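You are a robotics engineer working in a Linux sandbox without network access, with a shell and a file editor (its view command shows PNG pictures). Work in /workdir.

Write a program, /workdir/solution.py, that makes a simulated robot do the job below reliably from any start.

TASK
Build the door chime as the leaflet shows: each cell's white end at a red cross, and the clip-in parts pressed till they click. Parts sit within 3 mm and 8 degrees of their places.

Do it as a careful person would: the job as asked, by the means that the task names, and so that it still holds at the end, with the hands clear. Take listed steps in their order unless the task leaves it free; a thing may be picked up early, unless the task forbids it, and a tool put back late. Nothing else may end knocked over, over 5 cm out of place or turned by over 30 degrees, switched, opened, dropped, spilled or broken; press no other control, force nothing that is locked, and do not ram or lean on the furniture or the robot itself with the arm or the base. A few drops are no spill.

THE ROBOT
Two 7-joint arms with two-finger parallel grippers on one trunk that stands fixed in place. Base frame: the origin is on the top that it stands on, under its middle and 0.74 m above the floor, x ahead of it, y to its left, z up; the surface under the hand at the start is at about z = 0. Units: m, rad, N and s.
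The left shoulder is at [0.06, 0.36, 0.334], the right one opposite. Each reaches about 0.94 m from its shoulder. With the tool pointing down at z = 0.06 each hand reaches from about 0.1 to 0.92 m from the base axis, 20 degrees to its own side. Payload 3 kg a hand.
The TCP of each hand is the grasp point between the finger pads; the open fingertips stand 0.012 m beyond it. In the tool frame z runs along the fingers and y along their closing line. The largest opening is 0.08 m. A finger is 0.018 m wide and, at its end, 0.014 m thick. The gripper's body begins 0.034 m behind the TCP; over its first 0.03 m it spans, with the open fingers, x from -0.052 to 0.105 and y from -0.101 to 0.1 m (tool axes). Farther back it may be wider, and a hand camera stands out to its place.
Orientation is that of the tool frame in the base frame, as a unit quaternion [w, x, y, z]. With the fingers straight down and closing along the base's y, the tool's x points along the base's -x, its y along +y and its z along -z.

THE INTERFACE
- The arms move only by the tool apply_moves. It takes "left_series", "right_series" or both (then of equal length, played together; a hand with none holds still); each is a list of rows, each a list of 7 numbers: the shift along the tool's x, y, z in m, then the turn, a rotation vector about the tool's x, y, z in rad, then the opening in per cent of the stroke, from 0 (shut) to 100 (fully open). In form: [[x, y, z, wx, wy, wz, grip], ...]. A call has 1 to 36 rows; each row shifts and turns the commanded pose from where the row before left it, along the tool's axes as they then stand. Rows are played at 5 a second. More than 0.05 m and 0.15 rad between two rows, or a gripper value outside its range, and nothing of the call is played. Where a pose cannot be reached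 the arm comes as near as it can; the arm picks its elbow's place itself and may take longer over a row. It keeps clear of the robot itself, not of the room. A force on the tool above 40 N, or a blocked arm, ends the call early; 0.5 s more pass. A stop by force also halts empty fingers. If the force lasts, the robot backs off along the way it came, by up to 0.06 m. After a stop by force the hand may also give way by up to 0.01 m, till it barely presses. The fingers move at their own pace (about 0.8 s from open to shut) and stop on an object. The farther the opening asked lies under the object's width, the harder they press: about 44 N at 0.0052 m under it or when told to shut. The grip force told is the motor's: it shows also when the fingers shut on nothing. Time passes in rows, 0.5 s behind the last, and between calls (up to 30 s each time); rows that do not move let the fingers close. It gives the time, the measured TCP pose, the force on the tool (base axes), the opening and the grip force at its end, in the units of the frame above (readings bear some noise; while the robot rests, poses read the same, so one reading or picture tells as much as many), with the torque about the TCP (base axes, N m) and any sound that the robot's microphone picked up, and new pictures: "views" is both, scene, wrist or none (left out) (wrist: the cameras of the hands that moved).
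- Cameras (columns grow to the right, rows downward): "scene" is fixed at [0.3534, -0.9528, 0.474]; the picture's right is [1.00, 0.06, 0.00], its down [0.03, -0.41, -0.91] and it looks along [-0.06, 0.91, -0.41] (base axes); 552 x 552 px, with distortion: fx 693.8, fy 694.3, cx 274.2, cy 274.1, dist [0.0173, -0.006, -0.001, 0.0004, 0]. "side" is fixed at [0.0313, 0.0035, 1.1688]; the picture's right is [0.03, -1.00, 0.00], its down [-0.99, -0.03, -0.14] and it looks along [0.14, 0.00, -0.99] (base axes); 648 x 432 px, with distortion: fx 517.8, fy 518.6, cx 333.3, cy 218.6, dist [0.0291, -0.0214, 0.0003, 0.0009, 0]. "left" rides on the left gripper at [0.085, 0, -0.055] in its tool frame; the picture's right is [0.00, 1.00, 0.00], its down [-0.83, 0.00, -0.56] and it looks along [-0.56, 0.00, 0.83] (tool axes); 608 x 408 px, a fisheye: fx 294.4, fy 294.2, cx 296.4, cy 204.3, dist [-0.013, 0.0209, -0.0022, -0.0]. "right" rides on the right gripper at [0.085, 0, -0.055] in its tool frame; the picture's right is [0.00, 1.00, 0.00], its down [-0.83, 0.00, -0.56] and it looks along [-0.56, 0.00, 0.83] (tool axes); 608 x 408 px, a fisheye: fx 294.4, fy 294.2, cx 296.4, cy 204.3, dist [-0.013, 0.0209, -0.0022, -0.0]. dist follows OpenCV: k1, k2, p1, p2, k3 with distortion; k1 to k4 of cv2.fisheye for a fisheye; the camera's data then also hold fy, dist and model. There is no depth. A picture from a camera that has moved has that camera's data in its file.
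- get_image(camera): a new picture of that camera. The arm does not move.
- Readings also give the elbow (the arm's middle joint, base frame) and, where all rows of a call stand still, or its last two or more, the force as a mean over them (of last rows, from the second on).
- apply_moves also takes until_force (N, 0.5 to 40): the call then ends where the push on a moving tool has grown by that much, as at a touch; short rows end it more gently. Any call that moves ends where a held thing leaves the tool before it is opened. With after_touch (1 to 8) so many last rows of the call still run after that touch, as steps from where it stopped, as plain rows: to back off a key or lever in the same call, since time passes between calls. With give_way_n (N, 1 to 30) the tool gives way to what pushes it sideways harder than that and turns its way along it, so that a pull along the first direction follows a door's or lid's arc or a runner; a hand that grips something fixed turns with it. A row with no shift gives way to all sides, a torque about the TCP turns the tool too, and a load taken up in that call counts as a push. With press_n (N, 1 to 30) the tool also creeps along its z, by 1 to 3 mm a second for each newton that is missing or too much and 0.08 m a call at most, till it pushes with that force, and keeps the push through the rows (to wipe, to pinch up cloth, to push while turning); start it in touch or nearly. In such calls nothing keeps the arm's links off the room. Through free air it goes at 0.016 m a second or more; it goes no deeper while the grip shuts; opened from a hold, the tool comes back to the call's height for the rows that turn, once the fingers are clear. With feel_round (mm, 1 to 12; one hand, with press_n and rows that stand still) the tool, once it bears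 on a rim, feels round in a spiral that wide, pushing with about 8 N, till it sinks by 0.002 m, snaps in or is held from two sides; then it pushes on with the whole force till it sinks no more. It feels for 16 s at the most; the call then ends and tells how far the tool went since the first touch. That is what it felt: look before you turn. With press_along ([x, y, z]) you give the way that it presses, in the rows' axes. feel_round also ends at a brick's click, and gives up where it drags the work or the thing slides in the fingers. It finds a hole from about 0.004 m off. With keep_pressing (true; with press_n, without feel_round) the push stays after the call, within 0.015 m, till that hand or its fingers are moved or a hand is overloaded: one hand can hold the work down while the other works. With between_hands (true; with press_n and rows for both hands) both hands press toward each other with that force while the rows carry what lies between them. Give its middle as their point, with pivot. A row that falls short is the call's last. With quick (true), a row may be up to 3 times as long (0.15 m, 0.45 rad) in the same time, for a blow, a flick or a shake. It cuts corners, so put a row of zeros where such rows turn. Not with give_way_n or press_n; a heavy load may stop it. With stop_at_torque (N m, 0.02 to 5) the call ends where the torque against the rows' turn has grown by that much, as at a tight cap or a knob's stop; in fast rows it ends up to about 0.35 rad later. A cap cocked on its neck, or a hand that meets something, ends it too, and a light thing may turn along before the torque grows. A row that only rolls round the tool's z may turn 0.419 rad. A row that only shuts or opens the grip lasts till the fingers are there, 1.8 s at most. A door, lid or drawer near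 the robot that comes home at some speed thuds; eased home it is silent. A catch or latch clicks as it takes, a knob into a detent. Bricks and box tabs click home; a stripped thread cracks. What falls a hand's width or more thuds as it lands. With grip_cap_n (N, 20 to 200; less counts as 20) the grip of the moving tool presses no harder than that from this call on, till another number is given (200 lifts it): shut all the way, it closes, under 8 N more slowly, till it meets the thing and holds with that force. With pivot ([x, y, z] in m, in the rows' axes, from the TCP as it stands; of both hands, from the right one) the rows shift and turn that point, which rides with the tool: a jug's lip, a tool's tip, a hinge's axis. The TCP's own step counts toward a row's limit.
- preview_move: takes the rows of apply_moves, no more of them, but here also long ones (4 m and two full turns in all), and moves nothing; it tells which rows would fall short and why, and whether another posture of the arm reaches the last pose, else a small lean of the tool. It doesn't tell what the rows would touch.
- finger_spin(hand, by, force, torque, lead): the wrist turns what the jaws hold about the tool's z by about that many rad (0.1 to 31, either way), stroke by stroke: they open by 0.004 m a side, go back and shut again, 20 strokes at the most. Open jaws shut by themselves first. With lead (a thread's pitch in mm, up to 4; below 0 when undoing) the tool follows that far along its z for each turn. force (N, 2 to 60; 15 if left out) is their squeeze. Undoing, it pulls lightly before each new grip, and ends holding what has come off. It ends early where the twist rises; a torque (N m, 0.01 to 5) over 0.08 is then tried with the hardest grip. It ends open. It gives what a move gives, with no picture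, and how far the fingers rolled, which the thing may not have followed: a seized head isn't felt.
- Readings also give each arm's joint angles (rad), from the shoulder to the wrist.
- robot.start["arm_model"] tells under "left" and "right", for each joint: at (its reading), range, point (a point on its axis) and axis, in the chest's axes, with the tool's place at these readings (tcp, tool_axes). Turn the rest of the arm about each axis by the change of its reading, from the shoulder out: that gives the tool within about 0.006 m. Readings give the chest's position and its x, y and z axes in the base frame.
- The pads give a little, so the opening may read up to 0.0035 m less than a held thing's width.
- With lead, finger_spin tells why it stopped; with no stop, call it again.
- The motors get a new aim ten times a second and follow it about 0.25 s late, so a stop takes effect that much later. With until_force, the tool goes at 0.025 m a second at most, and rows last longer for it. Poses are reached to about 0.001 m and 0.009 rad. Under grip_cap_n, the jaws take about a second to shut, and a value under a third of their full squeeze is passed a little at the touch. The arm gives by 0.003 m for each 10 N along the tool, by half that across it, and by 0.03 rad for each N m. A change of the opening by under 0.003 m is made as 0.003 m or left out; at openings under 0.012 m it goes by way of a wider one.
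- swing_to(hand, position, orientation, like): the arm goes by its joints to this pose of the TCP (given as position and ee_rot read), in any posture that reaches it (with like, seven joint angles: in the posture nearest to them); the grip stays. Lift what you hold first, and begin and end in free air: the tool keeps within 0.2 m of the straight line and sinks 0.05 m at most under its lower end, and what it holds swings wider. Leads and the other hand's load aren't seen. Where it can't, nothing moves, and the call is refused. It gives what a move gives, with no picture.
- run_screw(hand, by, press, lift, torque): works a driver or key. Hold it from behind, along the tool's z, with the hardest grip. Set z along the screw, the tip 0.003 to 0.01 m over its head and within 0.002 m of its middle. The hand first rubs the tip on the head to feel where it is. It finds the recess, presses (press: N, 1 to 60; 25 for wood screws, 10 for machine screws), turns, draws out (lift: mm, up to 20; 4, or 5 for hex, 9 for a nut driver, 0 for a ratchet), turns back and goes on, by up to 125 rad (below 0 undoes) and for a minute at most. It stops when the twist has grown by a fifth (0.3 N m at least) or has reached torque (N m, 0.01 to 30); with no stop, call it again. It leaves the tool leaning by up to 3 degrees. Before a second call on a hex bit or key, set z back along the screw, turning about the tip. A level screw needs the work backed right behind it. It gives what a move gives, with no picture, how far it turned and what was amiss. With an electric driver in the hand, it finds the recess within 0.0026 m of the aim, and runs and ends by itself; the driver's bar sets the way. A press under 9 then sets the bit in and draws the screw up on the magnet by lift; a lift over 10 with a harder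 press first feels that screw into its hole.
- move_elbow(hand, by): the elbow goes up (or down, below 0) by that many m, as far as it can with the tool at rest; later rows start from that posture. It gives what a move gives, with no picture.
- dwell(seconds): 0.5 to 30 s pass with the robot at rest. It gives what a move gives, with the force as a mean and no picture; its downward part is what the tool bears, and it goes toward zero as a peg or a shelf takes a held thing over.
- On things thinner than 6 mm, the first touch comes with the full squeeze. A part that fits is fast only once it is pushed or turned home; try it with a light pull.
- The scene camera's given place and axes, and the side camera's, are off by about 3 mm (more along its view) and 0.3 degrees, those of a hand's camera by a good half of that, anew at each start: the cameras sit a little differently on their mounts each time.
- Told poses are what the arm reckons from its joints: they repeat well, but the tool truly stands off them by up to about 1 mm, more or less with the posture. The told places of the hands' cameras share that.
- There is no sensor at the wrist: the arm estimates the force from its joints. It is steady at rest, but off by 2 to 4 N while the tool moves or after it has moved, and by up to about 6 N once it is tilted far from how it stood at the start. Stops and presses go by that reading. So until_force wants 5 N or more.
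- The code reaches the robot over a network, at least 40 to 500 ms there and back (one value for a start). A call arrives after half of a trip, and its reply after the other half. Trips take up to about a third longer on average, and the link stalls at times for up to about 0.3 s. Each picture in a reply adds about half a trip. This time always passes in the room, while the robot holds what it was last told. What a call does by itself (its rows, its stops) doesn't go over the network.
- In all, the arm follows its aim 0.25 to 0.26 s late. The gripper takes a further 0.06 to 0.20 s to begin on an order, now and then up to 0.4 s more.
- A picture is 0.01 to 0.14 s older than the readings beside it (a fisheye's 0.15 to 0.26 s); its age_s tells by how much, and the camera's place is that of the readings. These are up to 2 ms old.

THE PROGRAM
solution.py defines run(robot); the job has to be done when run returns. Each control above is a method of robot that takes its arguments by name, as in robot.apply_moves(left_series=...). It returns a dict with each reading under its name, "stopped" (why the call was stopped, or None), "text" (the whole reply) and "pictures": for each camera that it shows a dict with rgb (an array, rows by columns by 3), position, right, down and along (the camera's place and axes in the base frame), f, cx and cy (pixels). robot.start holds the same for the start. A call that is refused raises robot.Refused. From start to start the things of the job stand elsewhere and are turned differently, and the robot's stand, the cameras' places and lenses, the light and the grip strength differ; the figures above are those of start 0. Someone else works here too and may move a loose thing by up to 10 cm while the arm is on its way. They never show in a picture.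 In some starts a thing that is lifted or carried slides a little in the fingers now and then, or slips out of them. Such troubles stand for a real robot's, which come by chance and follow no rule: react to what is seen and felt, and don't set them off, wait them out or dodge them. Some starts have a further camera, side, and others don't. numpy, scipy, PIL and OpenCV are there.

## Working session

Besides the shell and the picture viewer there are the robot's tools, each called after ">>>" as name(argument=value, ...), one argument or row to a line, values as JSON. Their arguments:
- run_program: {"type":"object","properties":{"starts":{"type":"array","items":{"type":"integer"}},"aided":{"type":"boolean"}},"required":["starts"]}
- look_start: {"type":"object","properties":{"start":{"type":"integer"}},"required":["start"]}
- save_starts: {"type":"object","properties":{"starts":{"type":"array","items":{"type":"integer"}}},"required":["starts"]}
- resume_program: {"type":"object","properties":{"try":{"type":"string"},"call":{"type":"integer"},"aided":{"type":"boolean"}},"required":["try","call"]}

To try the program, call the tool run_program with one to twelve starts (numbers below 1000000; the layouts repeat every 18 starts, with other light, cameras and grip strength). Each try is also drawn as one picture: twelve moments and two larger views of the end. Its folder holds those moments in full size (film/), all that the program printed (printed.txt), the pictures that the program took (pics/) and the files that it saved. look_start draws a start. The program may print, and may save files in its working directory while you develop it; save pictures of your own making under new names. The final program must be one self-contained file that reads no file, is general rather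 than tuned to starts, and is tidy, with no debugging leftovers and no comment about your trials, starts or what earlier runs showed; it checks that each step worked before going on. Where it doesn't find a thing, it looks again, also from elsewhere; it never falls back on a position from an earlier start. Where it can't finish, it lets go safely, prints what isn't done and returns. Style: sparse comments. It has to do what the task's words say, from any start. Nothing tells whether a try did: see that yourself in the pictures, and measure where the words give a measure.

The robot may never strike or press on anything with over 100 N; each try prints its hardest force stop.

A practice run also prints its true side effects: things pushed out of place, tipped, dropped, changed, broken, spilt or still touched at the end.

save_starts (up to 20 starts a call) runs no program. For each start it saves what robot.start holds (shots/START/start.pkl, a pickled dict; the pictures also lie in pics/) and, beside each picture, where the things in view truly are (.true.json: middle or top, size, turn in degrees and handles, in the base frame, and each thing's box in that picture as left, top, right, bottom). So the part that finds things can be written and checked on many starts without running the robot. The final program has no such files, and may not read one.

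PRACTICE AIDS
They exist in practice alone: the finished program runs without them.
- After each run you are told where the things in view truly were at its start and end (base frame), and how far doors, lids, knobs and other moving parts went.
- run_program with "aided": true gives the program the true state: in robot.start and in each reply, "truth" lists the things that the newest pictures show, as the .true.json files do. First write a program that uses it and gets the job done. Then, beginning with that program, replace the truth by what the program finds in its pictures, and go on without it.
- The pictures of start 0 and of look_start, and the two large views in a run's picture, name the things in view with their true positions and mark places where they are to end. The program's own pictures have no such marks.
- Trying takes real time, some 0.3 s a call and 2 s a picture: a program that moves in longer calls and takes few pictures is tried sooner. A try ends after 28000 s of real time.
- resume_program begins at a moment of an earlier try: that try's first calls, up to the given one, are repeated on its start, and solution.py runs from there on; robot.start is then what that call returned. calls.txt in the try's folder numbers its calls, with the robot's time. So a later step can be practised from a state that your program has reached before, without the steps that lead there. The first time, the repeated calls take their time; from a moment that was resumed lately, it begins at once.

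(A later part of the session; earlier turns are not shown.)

View /workdir/v/l0.png

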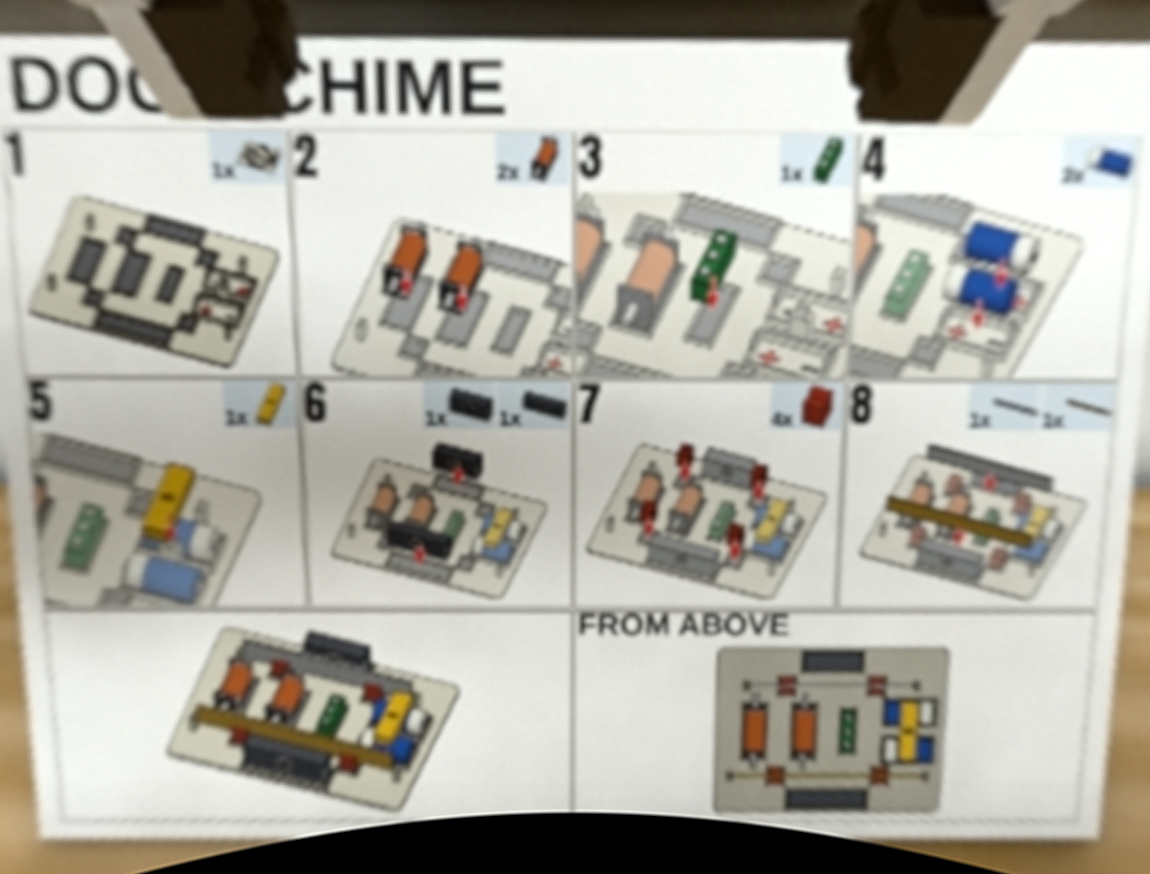

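```bash
cd /workdir; cat > /tmp/x.py <<'E'
from dev import *
ims=[pic(f)['rgb'] for f in ['runs/006_start3/p001_plate.pkl','runs/006_start3/p013_low.pkl','runs/006_start3/p034_rack.pkl','runs/006_start3/p018_cell.pkl']]
save('v/a.png',grid(ims,2))
E
PYTHONPATH=. python /tmp/x.py; cat shots/0/pics/000_side.true.json | python -c "
import json,sys
d=json.load(sys.stdin); print(d.keys()); 
for t in d['things'][:3]: print(t)
print([t['name'] for t in d['things']])"
```

```text
dict_keys(['time_s', 'things'])
{'name': 'long tone bar', 'centre': [0.35, 0.305, 0.019], 'size': [0.2, 0.003, 0.026], 'yaw': -90.0, 'tilt': 0, 'foot_top_z': [0.006, 0.032], 'box': [160, 145, 250, 152]}
{'name': 'short tone bar', 'centre': [0.4, 0.305, 0.019], 'size': [0.17, 0.003, 0.026], 'yaw': -90.0, 'tilt': 0, 'foot_top_z': [0.006, 0.032], 'box': [169, 124, 246, 132]}
{'name': 'chime cell', 'centre': [0.372, -0.197, 0.017], 'size': [0.026, 0.026, 0.05], 'yaw': 180.0, 'tilt': 90, 'foot_top_z': [0.002, 0.031], 'box': [414, 141, 437, 153]}
['long tone bar', 'short tone bar', 'chime cell', 'chime cell', 'bar mount', 'bar mount', 'bar mount', 'bar mount', 'long resonator', 'short resonator', 'striker coil', 'striker coil', 'terminal block', 'cell strap', 'door chime leaflet']Traceback (most recent call last):
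  File "/tmp/x.py", line 1, in <module>
    from dev import *
  File "/workdir/dev.py", line 8, in <module>
    S=load_src()
  File "/workdir/dev.py", line 7, in load_src
    import S; return S
    ^^^^^^^^
  File "/tmp/S.py", line 5, in <module>
    import cv2
ModuleNotFoundError: No module named 'cv2'
```

View /workdir/v/a.png

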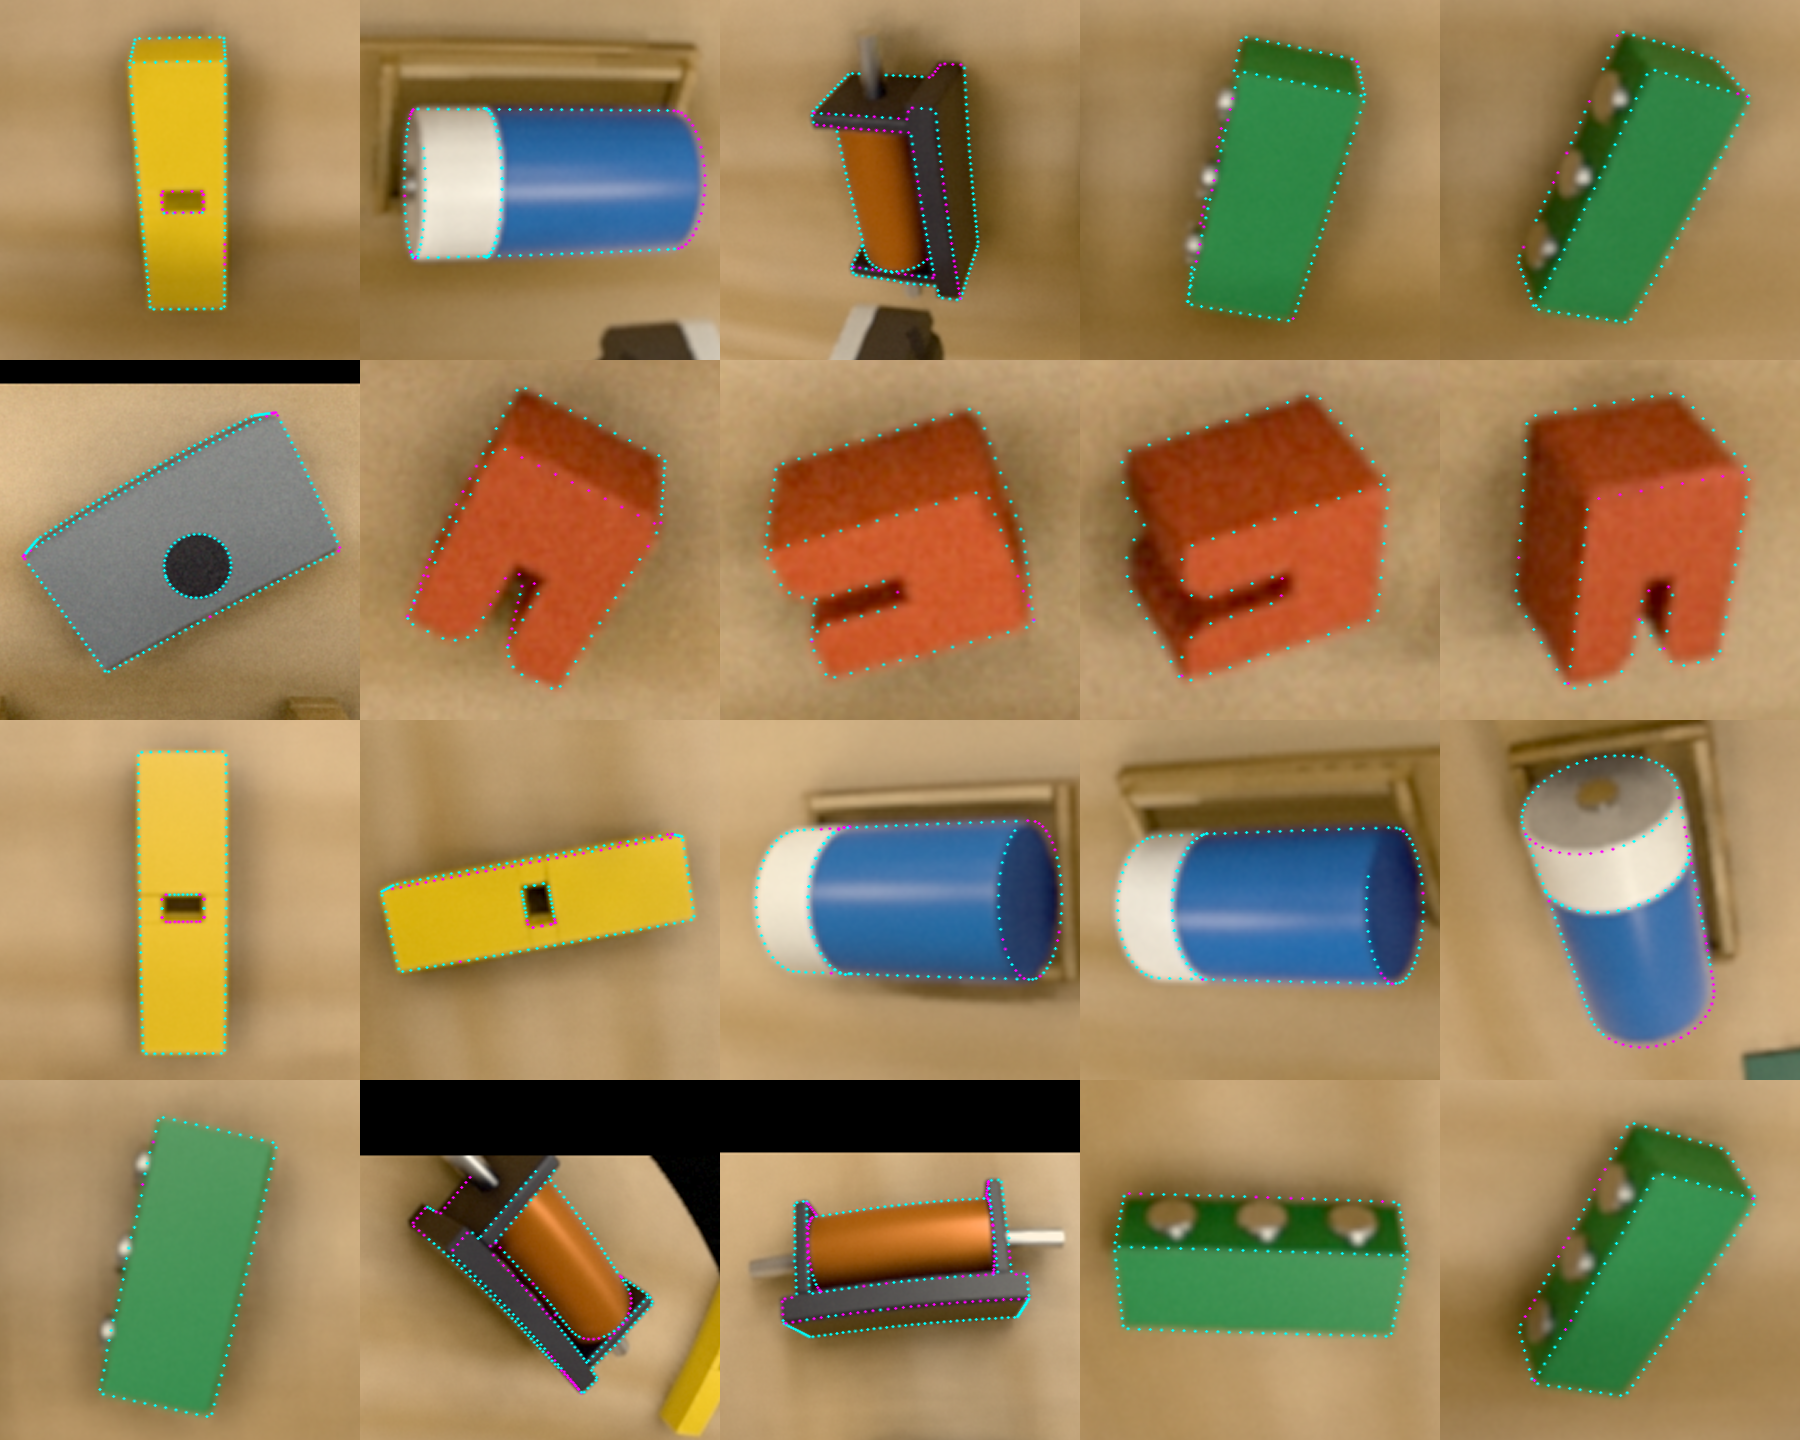

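```bash
cd /workdir; python - <<'E'
import re
s=open('src/b_models.py').read()
old=s[s.index('COIL = Kind('):s.index('TERMINAL = Kind(')]
new='''COIL = Kind("coil", [block(about(12), about(30), (0, 6.6), "black"), rod(1, (20, 0), 11.4, about(22), "copper"),
                     block(about(11.8), (22, 26), (6.6, 32.5), "black"), block(about(11.8), (-26, -22), (6.6, 32.5), "black"),
                     rod(1, (20, 0), 2.3, about(42), "steel", 8, traced=False)],
            "copper", (12, 26, 16.25), (EX, EZ, -EZ), (0, 24))
'''
s=s.replace(old,new)
s=s.replace('rod(0, (0, 13), 13, (-25, 12), "blue", 24), rod(0, (0, 13), 13, (12, 24.5), "white", 24)','rod(0, (0, 13), 13, (-24.6, 11.5), "blue", 24), rod(0, (0, 13), 13, (11.5, 24.3), "white", 24)')
s=s.replace('block(about(8), about(9), (0, 12), "red")','block(about(8), about(9), (0, 11), "red")').replace('((1.75, 12), (9, 12),','((1.75, 11), (9, 11),')
s=s.replace('(0, -50, 12)','(0, -50, 11)').replace('(0, 50, 12)','(0, 50, 11)').replace('7.3, about(10.05)','7.5, about(10.05)')
open('src/b_models.py','w').write(s)
E
cat > x.py <<'E'
from dev import *
ims=[pic(f)['rgb'] for f in ['runs/006_start3/p001_plate.pkl','runs/006_start3/p035_rack.pkl','runs/006_start3/p034_rack.pkl','runs/006_start3/p037_rack.pkl']]
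save('v/a.png',grid(ims,2))
E
python x.py; python - <<'E'
import pickle
d=pickle.load(open('/workdir/shots/3/start.pkl','rb')); print([k for k in d]); print({k:(v if k!='rgb' else v.shape) for k,v in d['pictures']['left'].items()})
E
```

```text
['stopped', 'text', 'clock', 'left_position', 'left_ee_rot', 'left_ft_force', 'left_ft_torque', 'left_width', 'left_grip_force', 'left_joint angles', 'left_elbow', 'right_position', 'right_ee_rot', 'right_ft_force', 'right_ft_torque', 'right_width', 'right_grip_force', 'right_joint angles', 'right_elbow', 'chest position', 'chest axes', 'pictures', 'arm_model']
{'position': array([0.4629, 0.3074, 0.3058]), 'right': array([-0.001,  1.   ,  0.001]), 'down': array([8.266e-01, 3.000e-04, 5.628e-01]), 'along': array([ 0.5628,  0.0014, -0.8266]), 'f': 294.4, 'cx': 296.4, 'cy': 204.3, 'fy': 294.2, 'dist': array([-0.013 ,  0.0209, -0.0022, -0.    ]), 'model': 'fisheye', 'age_s': 0.21, 'rgb': (408, 608, 3)}
```

View /workdir/v/a.png

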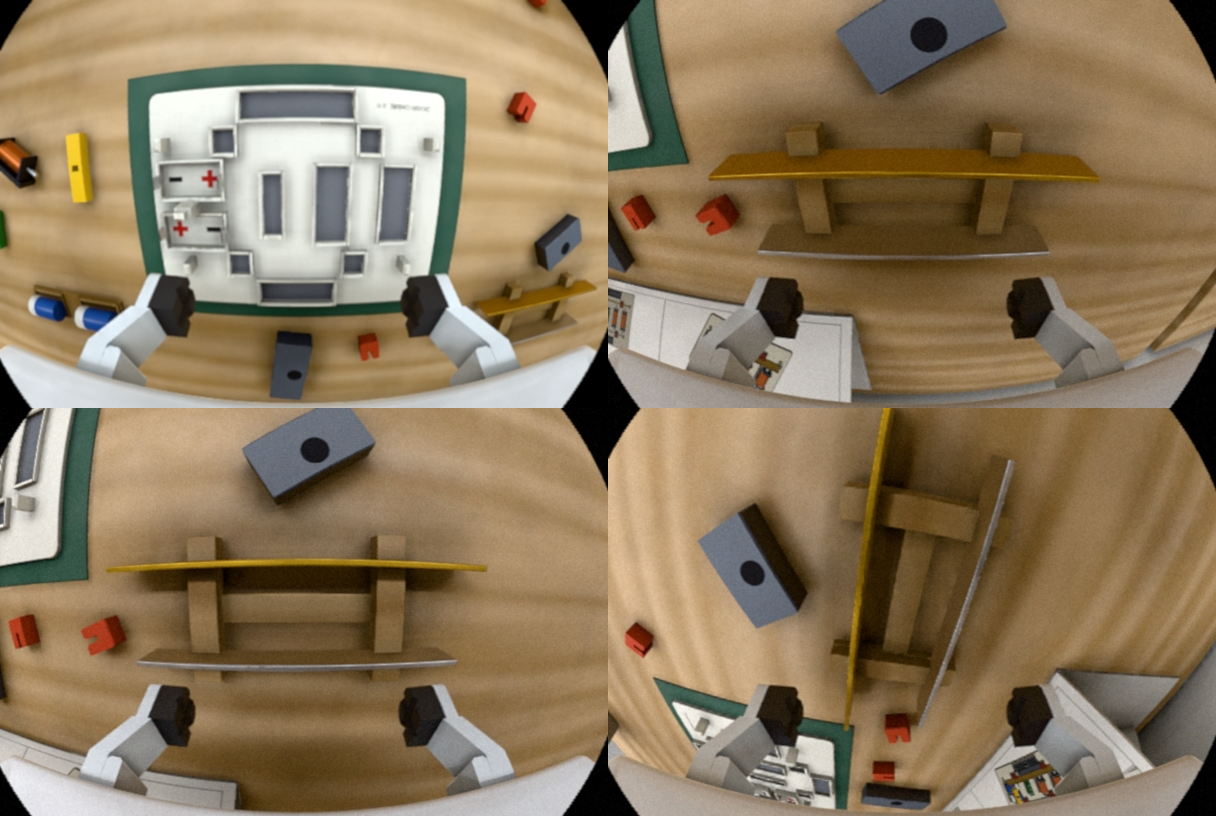

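```bash
cd /workdir; cat > src/h_bench.py <<'E'


# ---------------------------------------------------------------- what is where

class Part:
    """A loose part. doubt: how far off its pose may be; in_hand: its pose in the frame of the tool that holds it."""

    def __init__(self, kind, pose, doubt):
        self.kind, self.pose, self.doubt, self.in_hand = kind, pose, doubt, None

    @property
    def centre(self):
        return apply(self.pose, self.kind.centre)


def bulk_box(shape, pose, margin=0.0):
    return Boxes.around([(shape.corners.min(0), shape.corners.max(0))], pose, margin)


def leaflet_boxes(pose):
    """The leaflet's sloping front, its back, and the wall behind the table."""
    slope = pose @ frame(axes=rot(np.arctan2(265, 145) * EX))
    return (Boxes.around([((-0.21, 0, -0.05), (0.21, 0.302, 0))], slope)
            + Boxes.around([((-0.21, 0.1, 0), (0.21, 0.195, 0.17))], pose)
            + Boxes.around([((0.11, -2, 0), (0.5, 2, 2))], frame(apply(pose, (0, 0.0965, 0)))))


class Bench:
    """All that is known about the things on the table."""

    def __init__(self, robot):
        self.arms = [Arm(robot, side) for side in ("left", "right")]
        self.plate = self.leaflet = None
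        self.loose, self.seated, self.holders, self.clutter = [], [], [], []

    def built(self):
        return [] if self.plate is None else [(PLATE, self.plate)] + [(kind.shape, self.plate @ seat) for kind, seat in self.seated]

    def scene(self, without=None):
        """The (shape, pose) of each known thing."""
        things = self.built() + [(part.kind.shape, part.pose) for part in self.loose if part is not without]
        things += [(arm.held.kind.shape, arm.pose @ arm.held.in_hand) for arm in self.arms if arm.held and arm.held is not without]
        return things + ([] if self.leaflet is None else [(LEAFLET, self.leaflet)])

    def room(self, arm, without=None):
        large = Boxes.around([((0.42, -2, 0), (1.5, 2, 0.27))]) if self.leaflet is None else leaflet_boxes(self.leaflet)
        detail = bulk = sum(self.holders + self.clutter, Boxes.around([]))
        things = [(shape, pose, 0.0) for shape, pose in self.built()]
        for shape, pose, margin in things + [(part.kind.shape, part.pose, part.doubt) for part in self.loose if part is not without]:
            detail, bulk = detail + Boxes.around(shape.bounds, pose, margin), bulk + bulk_box(shape, pose, margin)
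        return Room(arm.chain, detail, bulk, large, self.other(arm).chain.links(self.other(arm).parked))

    def other(self, arm):
        return self.arms[1 - self.arms.index(arm)]
E
cat > src/i_plan.py <<'E'


# ---------------------------------------------------------------- planning a part's way to its place

RISE = 0.05


class Move:
    """One pick and one put: the arm, its grip, and the part's pose afterwards (seat: that pose on the plate)."""

    def __init__(self, arm, grip, pose, seat=None):
        self.arm, self.grip, self.pose, self.seat = arm, grip, pose, seat


class Planner:
    """Finds the first of the fewest moves that stand a part up and bring it to its seat."""

    def __init__(self, bench, part, seat, shunned=()):
        self.bench, self.part, self.kind, self.seat, self.shunned = bench, part, part.kind, seat, shunned
        self.rooms = {arm: bench.room(arm, part) for arm in bench.arms}
        self.reached, self.planned = {}, {}
        self.spots = bench.spots(self.rooms[bench.arms[0]], part.centre)

    def reaches(self, arm, tool, opening, margin=2 * MM):
        key = (arm.side, tool.round(4).tobytes(), opening)
        if key not in self.reached:
            room, hand = self.rooms[arm], hand_boxes(opening)
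            self.reached[key] = (room.tool_gaps(tool[None], hand)[0] > min(margin, hand.carried(tool[None]).lowest().min() - 1e-6, 0.04)
                                 and len(entries(room, tool, RISE, hand)) > 0)
        return self.reached[key]

    def arms_for(self, place):
        return sorted(self.bench.arms, key=lambda arm: abs(np.linalg.norm(place[:2] - arm.chain.base[:2, 3]) - 0.42))

    def seating(self, pose):
        """A move that takes the upright part straight to its seat."""
        plate, seats = self.bench.plate, [self.seat @ twin for twin in self.kind.twins]
        for grip in seat_grips(self.kind):
            for arm, seat in itertools.product(self.arms_for(plate[:3, 3]), seats):
                if (self.reaches(arm, plate @ seat @ grip.pose, grip.width + 4 * MM, 0.5 * MM)
                        and self.reaches(arm, pose @ grip.pose, grip.opening)):
                    return Move(arm, grip, plate @ seat, seat)
        return None

    def first_move(self, pose, spare):
        """spare: how many moves may come before the seating."""
        key = (pose.round(4).tobytes(), spare)
        if key not in self.planned:
            move = self.seating(pose) if up_axis(pose)[2] > 0.5 else None
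            self.planned[key] = move or next(self.stagings(pose, spare), None)
        return self.planned[key]

    def stagings(self, pose, spare):
        """Moves to a free spot on the table from which the rest can be done."""
        up = up_axis(pose)
        for new_up in sorted(AXES, key=lambda axis: turns_needed(self.kind, tuple(axis))):
            if turns_needed(self.kind, tuple(new_up)) >= spare:
                continue
            for grip, arm in itertools.product(table_grips(self.kind, tuple(up), tuple(new_up)), self.arms_for(pose[:3, 3])):
                tool = pose @ grip.pose
                if not self.reaches(arm, tool, grip.opening):
                    continue
                for spot in self.spots:
                    poses = [self.kind.resting(new_up, yaw, spot) for yaw in np.arange(0, 360, 30) * DEG]
                    for target in sorted(poses, key=lambda target: gap(tool, target @ grip.pose)[1]):
                        if self.reaches(arm, target @ grip.pose, grip.opening, 8 * MM) and self.first_move(target, spare - 1):
                            yield Move(arm, grip, target)

    def move(self):
        least = turns_needed(self.kind, tuple(up_axis(self.part.pose)))
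        for spare in range(least, min(least + 3, 5)):
            move = self.first_move(self.part.pose, spare)
            if move:
                return move
        raise Trouble(f"no way to take the {self.kind.name} where it lies")
E
python - <<'E'
s=open('/workdir/src/g_grips.py').read()
s=s.replace('''def turns_needed(kind, up, limit=2):
    if up[2] > 0.5:
        return 0
    if limit == 0 or kind.body @ np.abs(up) > 0.05:
        return 9
    return 1 + min([turns_needed(kind, axis, limit - 1) for axis in AXES
                    if abs(axis @ up) < 0.5 and table_grips(kind, tuple(up), tuple(axis))], default=9)''','''@functools.cache
def turns_needed(kind, up, limit=2):
    """How many quarter turns stand a part up; 9 if there is no way."""
    if up[2] > 0.5:
        return 0
    if limit == 0 or kind.body @ np.abs(up) > 0.05:
        return 9
    return min([1 + turns_needed(kind, tuple(axis), limit - 1) for axis in AXES
                if abs(axis @ up) < 0.5 and table_grips(kind, up, tuple(axis))] + [9])''')
s=s.replace('''def seat_grips(kind):''','''@functools.cache
def seat_grips(kind):''')
open('/workdir/src/g_grips.py','w').write(s)
E
sed -i "s/parts='abcdefgh'/parts='abcdefghijkl'/" dev.py
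cat > x.py <<'E'
from dev import *
import time
for k in (COIL,TERMINAL,MOUNT,SHORT_RESONATOR,LONG_RESONATOR,STRAP,CELL):
    t=time.time(); print(k.name,[turns_needed(k,tuple(a)) for a in AXES],round(time.time()-t,1))
    for nu in (EZ,k.rests[0]):
      for g in table_grips(k,tuple(k.rests[0]),tuple(nu)): print('    ',nu,'pos',g.pose[:3,3]*1e3,'closing',g.pose[:3,1],'back',-g.pose[:3,2],'cam',g.pose[:3,0]@k.rests[0]>0,g.width)
E
python x.py | head -90
```

```text
coil [1, 1, 1, 1, 0, 2] 0.9
     [0. 0. 1.] pos [13.27  0.   30.42] closing [0. 1. 0.] back [0.82 0.   0.57] cam False 0.052000000000000005
     [0. 0. 1.] pos [ 9.83  0.   33.78] closing [-0. -1. -0.] back [0.57 0.   0.82] cam True 0.052000000000000005
     [0. 0. 1.] pos [ 7.07  0.   37.46] closing [-0. -1. -0.] back [0.71 0.   0.71] cam True 0.052000000000000005
     [1. 0. 0.] pos [16.    0.   18.25] closing [0. 1. 0.] back [1. 0. 0.] cam False 0.052000000000000005
     [1. 0. 0.] pos [16.    0.   18.25] closing [-0. -1. -0.] back [1. 0. 0.] cam False 0.052000000000000005
     [1. 0. 0.] pos [ 3.    0.   16.25] closing [0. 0. 1.] back [1. 0. 0.] cam False 0.0325
     [1. 0. 0.] pos [ 3.    0.   16.25] closing [-0. -0. -1.] back [1. 0. 0.] cam False 0.0325
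     [1. 0. 0.] pos [17.09  0.   16.42] closing [0. 1. 0.] back [ 0.94  0.   -0.34] cam True 0.052000000000000005
     [1. 0. 0.] pos [15.89  0.   25.23] closing [-0. -1. -0.] back [0.94 0.   0.34] cam True 0.052000000000000005
     [1. 0. 0.] pos [ 4.44 -0.51 16.25] closing [0. 0. 1.] back [0.94 0.34 0.  ] cam True 0.0325
     [1. 0. 0.] pos [ 4.44  0.51 16.25] closing [-0. -0. -1.] back [ 0.94 -0.34  0.  ] cam True 0.0325
     [1. 0. 0.] pos [15.89  0.   25.23] closing [0. 1. 0.] back [0.94 0.   0.34] cam False 0.052000000000000005
     [1. 0. 0.] pos [17.09  0.   16.42] closing [-0. -1. -0.] back [ 0.94  0.   -0.34] cam False 0.052000000000000005
     [1. 0. 0.] pos [ 4.44  0.51 16.25] closing [0. 0. 1.] back [ 0.94 -0.34  0.  ] cam False 0.0325
     [1. 0. 0.] pos [ 4.44 -0.51 16.25] closing [-0. -0. -1.] back [0.94 0.34 0.  ] cam False 0.0325
     [1. 0. 0.] pos [18.02  0.   15.84] closing [0. 1. 0.] back [ 0.82  0.   -0.57] cam True 0.052000000000000005
     [1. 0. 0.] pos [13.27  0.   30.42] closing [-0. -1. -0.] back [0.82 0.   0.57] cam True 0.052000000000000005
     [1. 0. 0.] pos [ 5.24  1.23 16.25] closing [0. 0. 1.] back [0.82 0.57 0.  ] cam True 0.0325
     [1. 0. 0.] pos [ 5.24 -1.23 16.25] closing [-0. -0. -1.] back [ 0.82 -0.57  0.  ] cam True 0.0325
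     [1. 0. 0.] pos [13.27  0.   30.42] closing [0. 1. 0.] back [0.82 0.   0.57] cam False 0.052000000000000005
     [1. 0. 0.] pos [18.02  0.   15.84] closing [-0. -1. -0.] back [ 0.82  0.   -0.57] cam False 0.052000000000000005
     [1. 0. 0.] pos [ 6.64 -0.98 16.25] closing [0. 0. 1.] back [ 0.82 -0.57  0.  ] cam False 0.0325
     [1. 0. 0.] pos [ 6.64  0.98 16.25] closing [-0. -0. -1.] back [0.82 0.57 0.  ] cam False 0.0325
     [1. 0. 0.] pos [10.74  0.   33.24] closing [-0. -1. -0.] back [0.62 0.   0.79] cam True 0.052000000000000005
     [1. 0. 0.] pos [ 4.83  1.31 16.25] closing [0. 0. 1.] back [0.62 0.79 0.  ] cam True 0.0325
     [1. 0. 0.] pos [ 4.83 -1.31 16.25] closing [-0. -0. -1.] back [ 0.62 -0.79  0.  ] cam True 0.0325
terminal block [1, 1, 1, 1, 0, 2] 0.5
     [0. 0. 1.] pos [11.71  0.   19.42] closing [0. 1. 0.] back [0.82 0.   0.57] cam False 0.048
     [0. 0. 1.] pos [12.7   0.   19.42] closing [-0. -1. -0.] back [0.57 0.   0.82] cam True 0.048
     [1. 0. 0.] pos [ 8.  0. 10.] closing [0. 1. 0.] back [1. 0. 0.] cam False 0.048
     [1. 0. 0.] pos [ 8.  0. 10.] closing [-0. -1. -0.] back [1. 0. 0.] cam False 0.048
     [1. 0. 0.] pos [9.74 0.   7.52] closing [0. 1. 0.] back [ 0.94  0.   -0.34] cam True 0.048
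     [1. 0. 0.] pos [ 9.74  0.   12.48] closing [-0. -1. -0.] back [0.94 0.   0.34] cam True 0.048
     [1. 0. 0.] pos [ 9.74  0.   12.48] closing [0. 1. 0.] back [0.94 0.   0.34] cam False 0.048
     [1. 0. 0.] pos [9.74 0.   7.52] closing [-0. -1. -0.] back [ 0.94  0.   -0.34] cam False 0.048
     [1. 0. 0.] pos [10.24  0.    8.93] closing [0. 1. 0.] back [ 0.82  0.   -0.57] cam True 0.048
     [1. 0. 0.] pos [10.24  0.   11.07] closing [-0. -1. -0.] back [0.82 0.   0.57] cam True 0.048
     [1. 0. 0.] pos [11.55  0.   14.43] closing [0. 1. 0.] back [0.82 0.   0.57] cam False 0.048
     [1. 0. 0.] pos [11.55  0.    5.57] closing [-0. -1. -0.] back [ 0.82  0.   -0.57] cam False 0.048
     [1. 0. 0.] pos [9.65 0.   7.39] closing [0. 1. 0.] back [ 0.62  0.   -0.79] cam True 0.048
     [1. 0. 0.] pos [ 9.65  0.   12.61] closing [-0. -1. -0.] back [0.62 0.   0.79] cam True 0.048
bar mount [1, 1, 1, 1, 0, 2] 0.1
     [0. 0. 1.] pos [10.89  0.   20.35] closing [0. 1. 0.] back [0.82 0.   0.57] cam False 0.018000000000000002
     [0. 0. 1.] pos [11.55  0.   19.28] closing [-0. -1. -0.] back [0.57 0.   0.82] cam True 0.018000000000000002
     [1. 0. 0.] pos [ 7.   0.  11.5] closing [0. 1. 0.] back [1. 0. 0.] cam False 0.018000000000000002
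     [1. 0. 0.] pos [ 7.   0.  11.5] closing [-0. -1. -0.] back [1. 0. 0.] cam False 0.018000000000000002
     [1. 0. 0.] pos [ 7.   0.  11.5] closing [0. 0. 1.] back [1. 0. 0.] cam False 0.023
     [1. 0. 0.] pos [ 7.   0.  11.5] closing [-0. -0. -1.] back [1. 0. 0.] cam False 0.023
     [1. 0. 0.] pos [8.46 0.   8.42] closing [0. 1. 0.] back [ 0.94  0.   -0.34] cam True 0.018000000000000002
     [1. 0. 0.] pos [ 8.46  0.   14.58] closing [-0. -1. -0.] back [0.94 0.   0.34] cam True 0.018000000000000002
     [1. 0. 0.] pos [ 8.46  3.08 11.5 ] closing [0. 0. 1.] back [0.94 0.34 0.  ] cam True 0.023
     [1. 0. 0.] pos [ 8.46 -3.08 11.5 ] closing [-0. -0. -1.] back [ 0.94 -0.34  0.  ] cam True 0.023
     [1. 0. 0.] pos [ 8.46  0.   14.58] closing [0. 1. 0.] back [0.94 0.   0.34] cam False 0.018000000000000002
     [1. 0. 0.] pos [8.46 0.   8.42] closing [-0. -1. -0.] back [ 0.94  0.   -0.34] cam False 0.018000000000000002
     [1. 0. 0.] pos [ 8.46 -3.08 11.5 ] closing [0. 0. 1.] back [ 0.94 -0.34  0.  ] cam False 0.023
     [1. 0. 0.] pos [ 8.46  3.08 11.5 ] closing [-0. -0. -1.] back [0.94 0.34 0.  ] cam False 0.023
     [1. 0. 0.] pos [9.09 0.   8.8 ] closing [0. 1. 0.] back [ 0.82  0.   -0.57] cam True 0.018000000000000002
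     [1. 0. 0.] pos [ 9.09  0.   14.2 ] closing [-0. -1. -0.] back [0.82 0.   0.57] cam True 0.018000000000000002
     [1. 0. 0.] pos [ 9.09  2.7  11.5 ] closing [0. 0. 1.] back [0.82 0.57 0.  ] cam True 0.023
     [1. 0. 0.] pos [ 9.09 -2.7  11.5 ] closing [-0. -0. -1.] back [ 0.82 -0.57  0.  ] cam True 0.023
     [1. 0. 0.] pos [10.49  0.   13.96] closing [0. 1. 0.] back [0.82 0.   0.57] cam False 0.018000000000000002
     [1. 0. 0.] pos [10.49  0.    9.04] closing [-0. -1. -0.] back [ 0.82  0.   -0.57] cam False 0.018000000000000002
     [1. 0. 0.] pos [10.49 -2.46 11.5 ] closing [0. 0. 1.] back [ 0.82 -0.57  0.  ] cam False 0.023
     [1. 0. 0.] pos [10.49  2.46 11.5 ] closing [-0. -0. -1.] back [0.82 0.57 0.  ] cam False 0.023
     [1. 0. 0.] pos [8.87 0.   8.27] closing [0. 1. 0.] back [ 0.62  0.   -0.79] cam True 0.018000000000000002
     [1. 0. 0.] pos [ 8.87  0.   14.73] closing [-0. -1. -0.] back [0.62 0.   0.79] cam True 0.018000000000000002
     [1. 0. 0.] pos [ 9.04  1.82 11.5 ] closing [0. 0. 1.] back [0.62 0.79 0.  ] cam True 0.023
     [1. 0. 0.] pos [ 9.04 -1.82 11.5 ] closing [-0. -0. -1.] back [ 0.62 -0.79  0.  ] cam True 0.023
short resonator [1, 1, 1, 1, 0, 2] 0.3
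     [0. 0. 1.] pos [ 0.    8.44 24.13] closing [-1. -0. -0.] back [0.   0.82 0.57] cam False 0.062
     [0. 0. 1.] pos [ 0.    9.26 21.5 ] closing [1. 0. 0.] back [0.   0.57 0.82] cam True 0.062
     [0. 0. 1.] pos [ 0.    7.78 37.51] closing [1. 0. 0.] back [0.   0.71 0.71] cam True 0.062
     [0. 1. 0.] pos [ 0.  5. 17.] closing [1. 0. 0.] back [0. 1. 0.] cam False 0.062
     [0. 1. 0.] pos [ 0.  5. 17.] closing [-1. -0. -0.] back [0. 1. 0.] cam False 0.062
     [0. 1. 0.] pos [ 0.  5. 17.] closing [0. 0. 1.] back [0. 1. 0.] cam False 0.034
     [0. 1. 0.] pos [ 0.  5. 17.] closing [-0. -0. -1.] back [0. 1. 0.] cam False 0.034
     [0. 1. 0.] pos [ 0.    6.41 14.01] closing [1. 0. 0.] back [0.   0.94 0.34] cam True 0.062
     [0. 1. 0.] pos [ 0.    6.41 19.99] closing [-1. -0. -0.] back [ 0.    0.94 -0.34] cam True 0.062
     [0. 1. 0.] pos [ 2.99  6.41 17.  ] closing [0. 0. 1.] back [-0.34  0.94  0.  ] cam True 0.034
     [0. 1. 0.] pos [-2.99  6.41 17.  ] closing [-0. -0. -1.] back [0.34 0.94 0.  ] cam True 0.034
     [0. 1. 0.] pos [ 0.    6.41 19.99] closing [1. 0. 0.] back [ 0.    0.94 -0.34] cam False 0.062
     [0. 1. 0.] pos [ 0.    6.41 14.01] closing [-1. -0. -0.] back [0.   0.94 0.34] cam False 0.062
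     [0. 1. 0.] pos [-2.99  6.41 17.  ] closing [0. 0. 1.] back [0.34 0.94 0.  ] cam False 0.034
     [0. 1. 0.] pos [ 2.99  6.41 17.  ] closing [-0. -0. -1.] back [-0.34  0.94  0.  ] cam False 0.034
     [0. 1. 0.] pos [ 0.    7.21 17.16] closing [1. 0. 0.] back [0.   0.82 0.57] cam True 0.062
     [0. 1. 0.] pos [ 0.    7.21 16.84] closing [-1. -0. -0.] back [ 0.    0.82 -0.57] cam True 0.062
     [0. 1. 0.] pos [-0.16  7.21 17.  ] closing [0. 0. 1.] back [-0.57  0.82  0.  ] cam True 0.034
     [0. 1. 0.] pos [ 0.16  7.21 17.  ] closing [-0. -0. -1.] back [0.57 0.82 0.  ] cam True 0.034
     [0. 1. 0.] pos [0.   8.44 9.87] closing [1. 0. 0.] back [ 0.    0.82 -0.57] cam False 0.062
```

```bash
cd /workdir; python - <<'E'
s=open('src/i_plan.py').read()
s=s.replace('''            self.reached[key] = (room.tool_gaps(tool[None], hand)[0] > min(margin, hand.carried(tool[None]).lowest().min() - 1e-6, 0.04)
                                 and len(entries(room, tool, RISE, hand)) > 0)''','''            self.reached[key] = hand.carried(tool[None]).gaps(room.detail).min() > margin and len(entries(room, tool, RISE, hand)) > 0''')
s=s.replace("bench.room(arm, part) for","bench.room(arm, part, parked=True) for")
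s=s.replace('''    def arms_for(self, place):
        return sorted(self.bench.arms, key=lambda arm: abs(np.linalg.norm(place[:2] - arm.chain.base[:2, 3]) - 0.42))

''','').replace("self.arms_for(","self.bench.arms_for(")
open('src/i_plan.py','w').write(s)
s=open('src/h_bench.py').read()
s=s.replace("def room(self, arm, without=None):","def room(self, arm, without=None, parked=False):")
s=s.replace('''        return Room(arm.chain, detail, bulk, large, self.other(arm).chain.links(self.other(arm).parked))
''','''        other = self.other(arm)
        return Room(arm.chain, detail, bulk, large, other.chain.links(other.parking if parked else other.angles))
''')
s+='''
    def arms_for(self, place):
        """The arms, the one that works more easily at that place first."""
        return sorted(self.arms, key=lambda arm: arm.strain(place) + 0.08 * arm.parked())

    def spots(self, room, near):
        """Free places on the table at which to put a part down, the handiest first."""
        places = CHART[::10, ::10][self.free[::10, ::10]]
        clearance = room.bulk.distances(np.c_[places, np.full(len(places), 0.02)]).min(1)
        strain = np.min([arm.strain(places) for arm in self.arms], 0)
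        costs = 0.4 * np.linalg.norm(places - near[:2], axis=1) + strain - 3 * np.minimum(clearance, 0.13)
        spots = []
        for index in np.argsort(costs):
            if clearance[index] > 0.06 and len(spots) < 6 and all(np.linalg.norm(places[index] - spot) > 0.12 for spot in spots):
                spots.append(places[index])
        return spots
'''
open('src/h_bench.py','w').write(s)
s=open('src/f_move.py').read()
s=s.replace('''        self.grip, self.held = 100.0, None
''','''        self.parking = np.array([0.9 if side == "left" else -0.9, -0.45, 0, -2.2, 0, 1.75, 0])
        self.grip, self.held = 100.0, None
''')
s=s.replace('''    def links(self):
        return self.chain.links(self.angles)
''','''    def parked(self):
        return gap(self.pose, self.chain.links(self.parking)[7])[0] < 0.03

    def strain(self, places):
        return np.abs(np.linalg.norm(places[..., :2] - self.chain.base[:2, 3], axis=-1) - 0.43)

    def snap(self):
        return View(self.robot.get_image(camera=self.side)["pictures"][self.side], self.width, self.mount)
''')
old=s[s.index("    def travel("):]
new='''    def swing_clear(self, room, goals):
        """Lifts the tool and swings to one of the postures."""
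        hand, load = self.boxes()
        upward = line(self.pose, shifted(self.pose, np.clip(0.19 - self.pose[2, 3], 0, 0.12) * EZ))
        count = min(trace(room, self.angles[None], upward, hand)[1][0], np.argmin(np.r_[room.tool_gaps(upward, load) > 0, False]))
        if count > 1:
            self.shift(upward[count - 1, :3, 3] - self.pose[:3, 3])
        route = joint_route(room, self.angles, goals, hand, load) if goals else None
        if route is None:
            raise Trouble(f"no way for the {self.side} arm")
        for posture in route:
            self.swing(posture)

    def travel(self, room, goal, rise=0.0):
        """Goes to a pose the rise above the goal, in a posture from which the goal can be reached."""
        for _ in range(4):
            way = self.straight_way(room, shifted(goal, rise * EZ), goal)
            if way is not None:
                return self.glide(way, rest=1)
            self.swing_clear(room, entries(room, goal, rise, self.boxes()[0], self.angles))
        raise Trouble(f"no way for the {self.side} arm")

    def feel(self, goal, force=7.0, step=0.005):
        """Goes straight to the goal, unless it meets something first; tells how far short it ends."""
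        self.play(line(self.pose, goal, step), until_force=force)
        return gap(self.pose, goal)[0]
'''
s=s.replace(old,new)
open('src/f_move.py','w').write(s)

s=open('src/c_view.py').read()
s+='''

def calibrate(views, plate, others):
    """Fits the camera's place on its hand, and the plate's pose, to views of the plate from several sides."""
    mount, moved = views[0].mount, np.zeros(12)
    sigma = np.array([5 * MM, 5 * MM, 0.1 * MM, 0.001, 0.001, 0.05] + 3 * [2 * MM] + 3 * [0.004])

    def misfits(step):
        for view in views:
            view.mount = nudged(mount, (moved + step)[6:])
        return np.concatenate([outline.misfit(nudged(plate, (moved + step)[:6])) for outline in outlines])

    for reach in (6, 4, 2, 2):
        outlines = [Outline(view, PLATE, nudged(plate, moved[:6]), others, 8.0) for view in views]
        for outline in outlines:
            outline.search(nudged(plate, moved[:6]), reach)
        moved = moved + robust_step(misfits, 12, np.concatenate([outline.strength for outline in outlines]), reach / 2, -moved, sigma)
        misfits(np.zeros(12))
    return views[0].mount, nudged(plate, moved[:6])
'''
open('src/c_view.py','w').write(s)
E
cat > src/j_work.py <<'E'


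# ---------------------------------------------------------------- the work

IN_FINGERS = (3 * MM, 0.5 * MM, 3 * MM, 0.004, 0.1, 0.004)
NEARLY_STILL = (3 * MM, 3 * MM, 1.5 * MM, 0.003, 0.003, 0.02)


def aimed(point, distance, lean, yaw):
    """The tool's pose at which its camera looks at a point from that distance."""
    axes = yawed(yaw, rot(lean * DEG * EY) @ DOWN)
    return frame(point - axes @ (CAMERA[:3, 3] + distance * CAMERA[:3, 2]), axes)


def heading(tool):
    return np.arctan2(-tool[0, 1], tool[1, 1])


class Builder(Bench):
    """Looks, picks, puts and presses."""

    def park(self, arm):
        if not arm.parked():
            arm.swing_clear(self.room(arm), [arm.parking])

    def go(self, arm, goal, rise=0.0):
        self.park(self.other(arm))
        arm.travel(self.room(arm), goal, rise)

    def look(self, point, stances=((0.16, 0), (0.2, 25), (0.2, -20), (0.28, 0), (0.3, 30)), unlike=(), arms=None):
        """A view of a point from one of the stances (distance, lean), from another side than the given views."""
        for (distance, lean), arm in itertools.product(stances, arms or self.arms_for(point)):
            room, away = self.room(arm, parked=True), point - arm.chain.base[:3, 3]
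            handy = np.arctan2(away[1], away[0]) if arm.parked() else heading(arm.pose)
            for turn in np.radians([0, 30, -30, 60, -60, 90, -90, 135, -135, 180]):
                tool, hand = aimed(point, distance, lean, handy + turn), hand_boxes(0.08)
                if (all(gap(tool, view.tool)[1] > 1.0 for view in unlike) and room.tool_gaps(tool[None], hand)[0] > 0.02
                        and entries(room, tool, 0.0, hand)):
                    arm.grip = 100.0
                    self.go(arm, tool)
                    return arm, arm.snap()
        raise Trouble("no camera can be brought there")

    def tune(self, arm):
        """Finds how the camera really sits on this hand."""
        views = []
        for _ in range(3):
            views.append(self.look(self.plate[:3, 3], ((0.2, 0), (0.24, 15), (0.28, 0)), views, [arm])[1])
        arm.mount, self.plate = calibrate(views, self.plate, self.scene()[1:])

    def inspect(self, part):
        """Makes sure how a part lies."""
        views = []
        for _ in range(3):
            views.append(self.look(part.centre, unlike=views)[1])
            floor = TRAY_FLOOR if part.kind is CELL else 0.0
            sighting = identify(views, part.kind, part.centre, self.scene(part), floor)
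            if sighting and sighting.good():
                part.pose, part.doubt = sighting.pose, 1 * MM
                if sighting.lead > 0.04 or len(views) == 3:
                    return
        raise Trouble(f"the {part.kind.name} is not where it was")

    def pick(self, arm, part, grip):
        arm.open_to(grip.opening)
        self.go(arm, part.pose @ grip.pose, RISE)
        pose, quality = fit([arm.snap()], part.kind.shape, part.pose, self.scene(part), ON_TABLE)
        if quality < 0.5:
            raise Trouble(f"the {part.kind.name} is not where it was")
        part.pose = levelled(part.kind, pose, part.pose)
        goal = part.pose @ grip.pose
        arm.glide(line(arm.pose, shifted(goal, RISE * EZ)))
        if arm.feel(goal) > 2 * MM:
            raise Trouble(f"the fingers met something on their way to the {part.kind.name}")
        arm.open_to(0)
        if abs(arm.width - grip.width + 1.5 * MM) > 3 * MM:
            raise Trouble(f"the fingers did not get the {part.kind.name}")
        self.loose.remove(part)
        arm.held, part.in_hand = part, inverse(grip.pose)
        arm.shift(RISE * EZ)

    def check_hold(self, arm, view):
        part = arm.held
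        pose, quality = fit([view], part.kind.shape, view.tool @ part.in_hand, self.scene(part), IN_FINGERS, axes=view.tool[:3, :3])
        print('   hold', (step_between(part.in_hand, inverse(view.tool) @ pose) * [1e3, 1e3, 1e3, 57, 57, 57]).round(2), round(quality, 2))
        part.in_hand = inverse(view.tool) @ pose

    def let_go(self, arm, opening):
        arm.open_to(opening)
        part, arm.held = arm.held, None
        part.pose = arm.pose @ part.in_hand
        return part

    def put(self, arm, move):
        self.go(arm, move.pose @ move.grip.pose, RISE)
        self.check_hold(arm, arm.snap())
        arm.feel(move.pose @ inverse(arm.held.in_hand))
        part = self.let_go(arm, move.grip.opening)
        self.loose.append(part)
        arm.shift(RISE * EZ)


def levelled(kind, pose, like):
    """The pose, lying as flat and as high as the other one."""
    up = up_axis(like)
    axes = Rotation.align_vectors([like[:3, :3] @ up], [pose[:3, :3] @ up])[0].as_matrix() @ pose[:3, :3]
    return frame(np.r_[apply(pose, kind.centre)[:2], apply(like, kind.centre)[2]] - axes @ kind.centre, axes)
E
cat > exp/common.py <<'E'


import pickle, time
np.set_printoptions(precision=2, suppress=True, linewidth=170)
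KN = {'bar mount': MOUNT, 'striker coil': COIL, 'terminal block': TERMINAL, 'chime cell': CELL, 'cell strap': STRAP, 'short resonator': SHORT_RESONATOR, 'long resonator': LONG_RESONATOR, 'long tone bar': LONG_BAR, 'short tone bar': SHORT_BAR}
_count = [0]
_snap = Arm.snap
def snap(self):
    view = _snap(self)
    with open('v%03d.pkl' % _count[0], 'wb') as f:
        pickle.dump(dict(image=view.image.clip(0, 255).astype(np.uint8), focal=view.focal, centre=view.centre, dist=view.dist, tool=view.tool, mount=view.mount, width=self.width, side=self.side,
                         held=self.held and (self.held.kind.name, self.held.in_hand), plate=B[0].plate, loose=[(p.kind.name, p.pose) for p in B[0].loose], seated=[(k.name, s) for k, s in B[0].seated], leaflet=B[0].leaflet), f)
    print('   [v%03d]' % _count[0]); _count[0] += 1
    return view
Arm.snap = snap
B = [None]
_take = Arm.take
def take(self, reply):
    self.last = reply
    return _take(self, reply)
Arm.take = take
def say(arm, what=''):
    r = arm.last
    extra = {k: v for k, v in r.items() if not k.startswith(('left', 'right', 'chest', 'text', 'pictures', 'arm_model'))}
    print('  ', what, 'p', arm.pose[:3, 3] * 1e3, 'F', arm.force, 'w %.1f' % (arm.width * 1e3), extra)

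def from_truth(bench, T):
    for t in T:
        c = np.array(t['centre'])
        if 'leaflet' in t['name']:
            R = yawed(t['yaw'] * DEG); bench.leaflet = frame(np.r_[c[:2], 0] - R @ [0, .0965, 0], R)
        elif 'back plate' in t['name']:
            bench.plate = frame(np.r_[c[:2], PLATE_TOP], yawed(t['yaw'] * DEG))
        elif t['name'] in KN:
            k = KN[t['name']]
            floor = TRAY_FLOOR if k is CELL else RACK_FLOOR if 'bar' in k.name.split()[-1] else 0
            yaw = t['yaw'] + (90 if k is CELL else 0)
            p = Part(k, k.resting(k.rests[0], yaw * DEG, c, floor), 0.001 if floor else 0.012)
            bench.loose.append(p)
            if floor:
                half = (0.045, 0.02, 0.01) if k is CELL else (0.06, 0.027, 0.013)
                bench.holders.append(Boxes.around([((-half[0], -half[1], 0), half)], frame(np.r_[c[:2], 0], yawed(yaw * DEG))))
    bench.free = (np.abs(CHART[..., 1] - bench.plate[1, 3]) < 0.6) & (CHART[..., 0] > 0.1) & (CHART[..., 0] < bench.plate[0, 3] + 0.3)
E
cat > exp/e2.py <<'E'


def seat(b, arm, move):
    part = arm.held
    b.go(arm, move.pose @ move.grip.pose, RISE)
    arm.feel(shifted(b.plate @ move.seat @ inverse(part.in_hand), 0.025 * EZ))
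    for _ in range(2):
        view = arm.snap()
        plate, q = fit([view], PLATE, b.plate, b.scene()[1:], NEARLY_STILL, (4, 2))
        print('   plate', step_between(b.plate, plate) * [1e3, 1e3, 1e3, 57, 57, 57], round(q, 2))
        b.plate = plate
        b.check_hold(arm, view)
        goal = b.plate @ move.seat @ inverse(part.in_hand)
        arm.glide(line(arm.pose, shifted(goal, (0.022 if part.kind is CELL else 0.014) * EZ)), rest=1)
    print('   goal', goal[:3, 3] * 1e3)
    say(arm, 'hover')
    short = arm.feel(shifted(goal, -0.003 * EZ), 6, 0.002)
    say(arm, 'touch')
    for k in range(8):
        arm.play(line(arm.pose, shifted(arm.pose, -0.0015 * EZ)), rest=2)
        say(arm, 'dz %.1f' % ((arm.pose[2, 3] - goal[2, 3]) * 1e3))
        if 'click' in arm.last['text']: print(arm.last['text'][:400])
        if arm.force[2] > 32 or arm.last['stopped']: break
    arm.play(line(arm.pose, shifted(arm.pose, arm.force[2] * 0.0003 * EZ)), rest=2)
    say(arm, 'eased')
    b.let_go(arm, move.grip.width + 0.005)
    b.seated.append((part.kind, move.seat))
    arm.shift(0.06 * EZ)
    arm.snap()


def run(robot):
    b = B[0] = Builder(robot)
    from_truth(b, TRUTH)
    for arm in b.arms:
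        b.tune(arm)
        print('mount', step_between(CAMERA, arm.mount) * [1e3, 1e3, 1e3, 57, 57, 57], 'plate', b.plate[:3, 3] * 1e3)
    for kind, place in STEPS[:12]:
        t0 = time.time()
        part = [p for p in b.loose if p.kind is kind][0]
        print(kind.name, part.centre)
        try:
            for _ in range(5):
                b.inspect(part)
                move = Planner(b, part, place).move()
                print(' up', up_axis(part.pose), 'move', move.arm.side, move.pose[:3, 3], up_axis(move.pose), move.seat is not None, 't', round(time.time() - t0), 'clock', move.arm.last['clock'])
                b.pick(move.arm, part, move.grip)
                say(move.arm, 'picked')
                if move.seat is None:
                    b.put(move.arm, move)
                else:
                    seat(b, move.arm, move)
                    break
        except Trouble as e:
            print('TROUBLE', e); return
E
cat > mktruth.py <<'E'
import sys
from truth import things
T=things(int(sys.argv[1]))
print('\n\nTRUTH =',[{k:t[k] for k in ('name','centre','yaw')} for t in T])
E
python mktruth.py 3 > exp/t3.py; grep -c "back plate" exp/t3.py; ./build.sh exp/common.py exp/t3.py exp/e2.py
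```

```text
1
1378 solution.py
```

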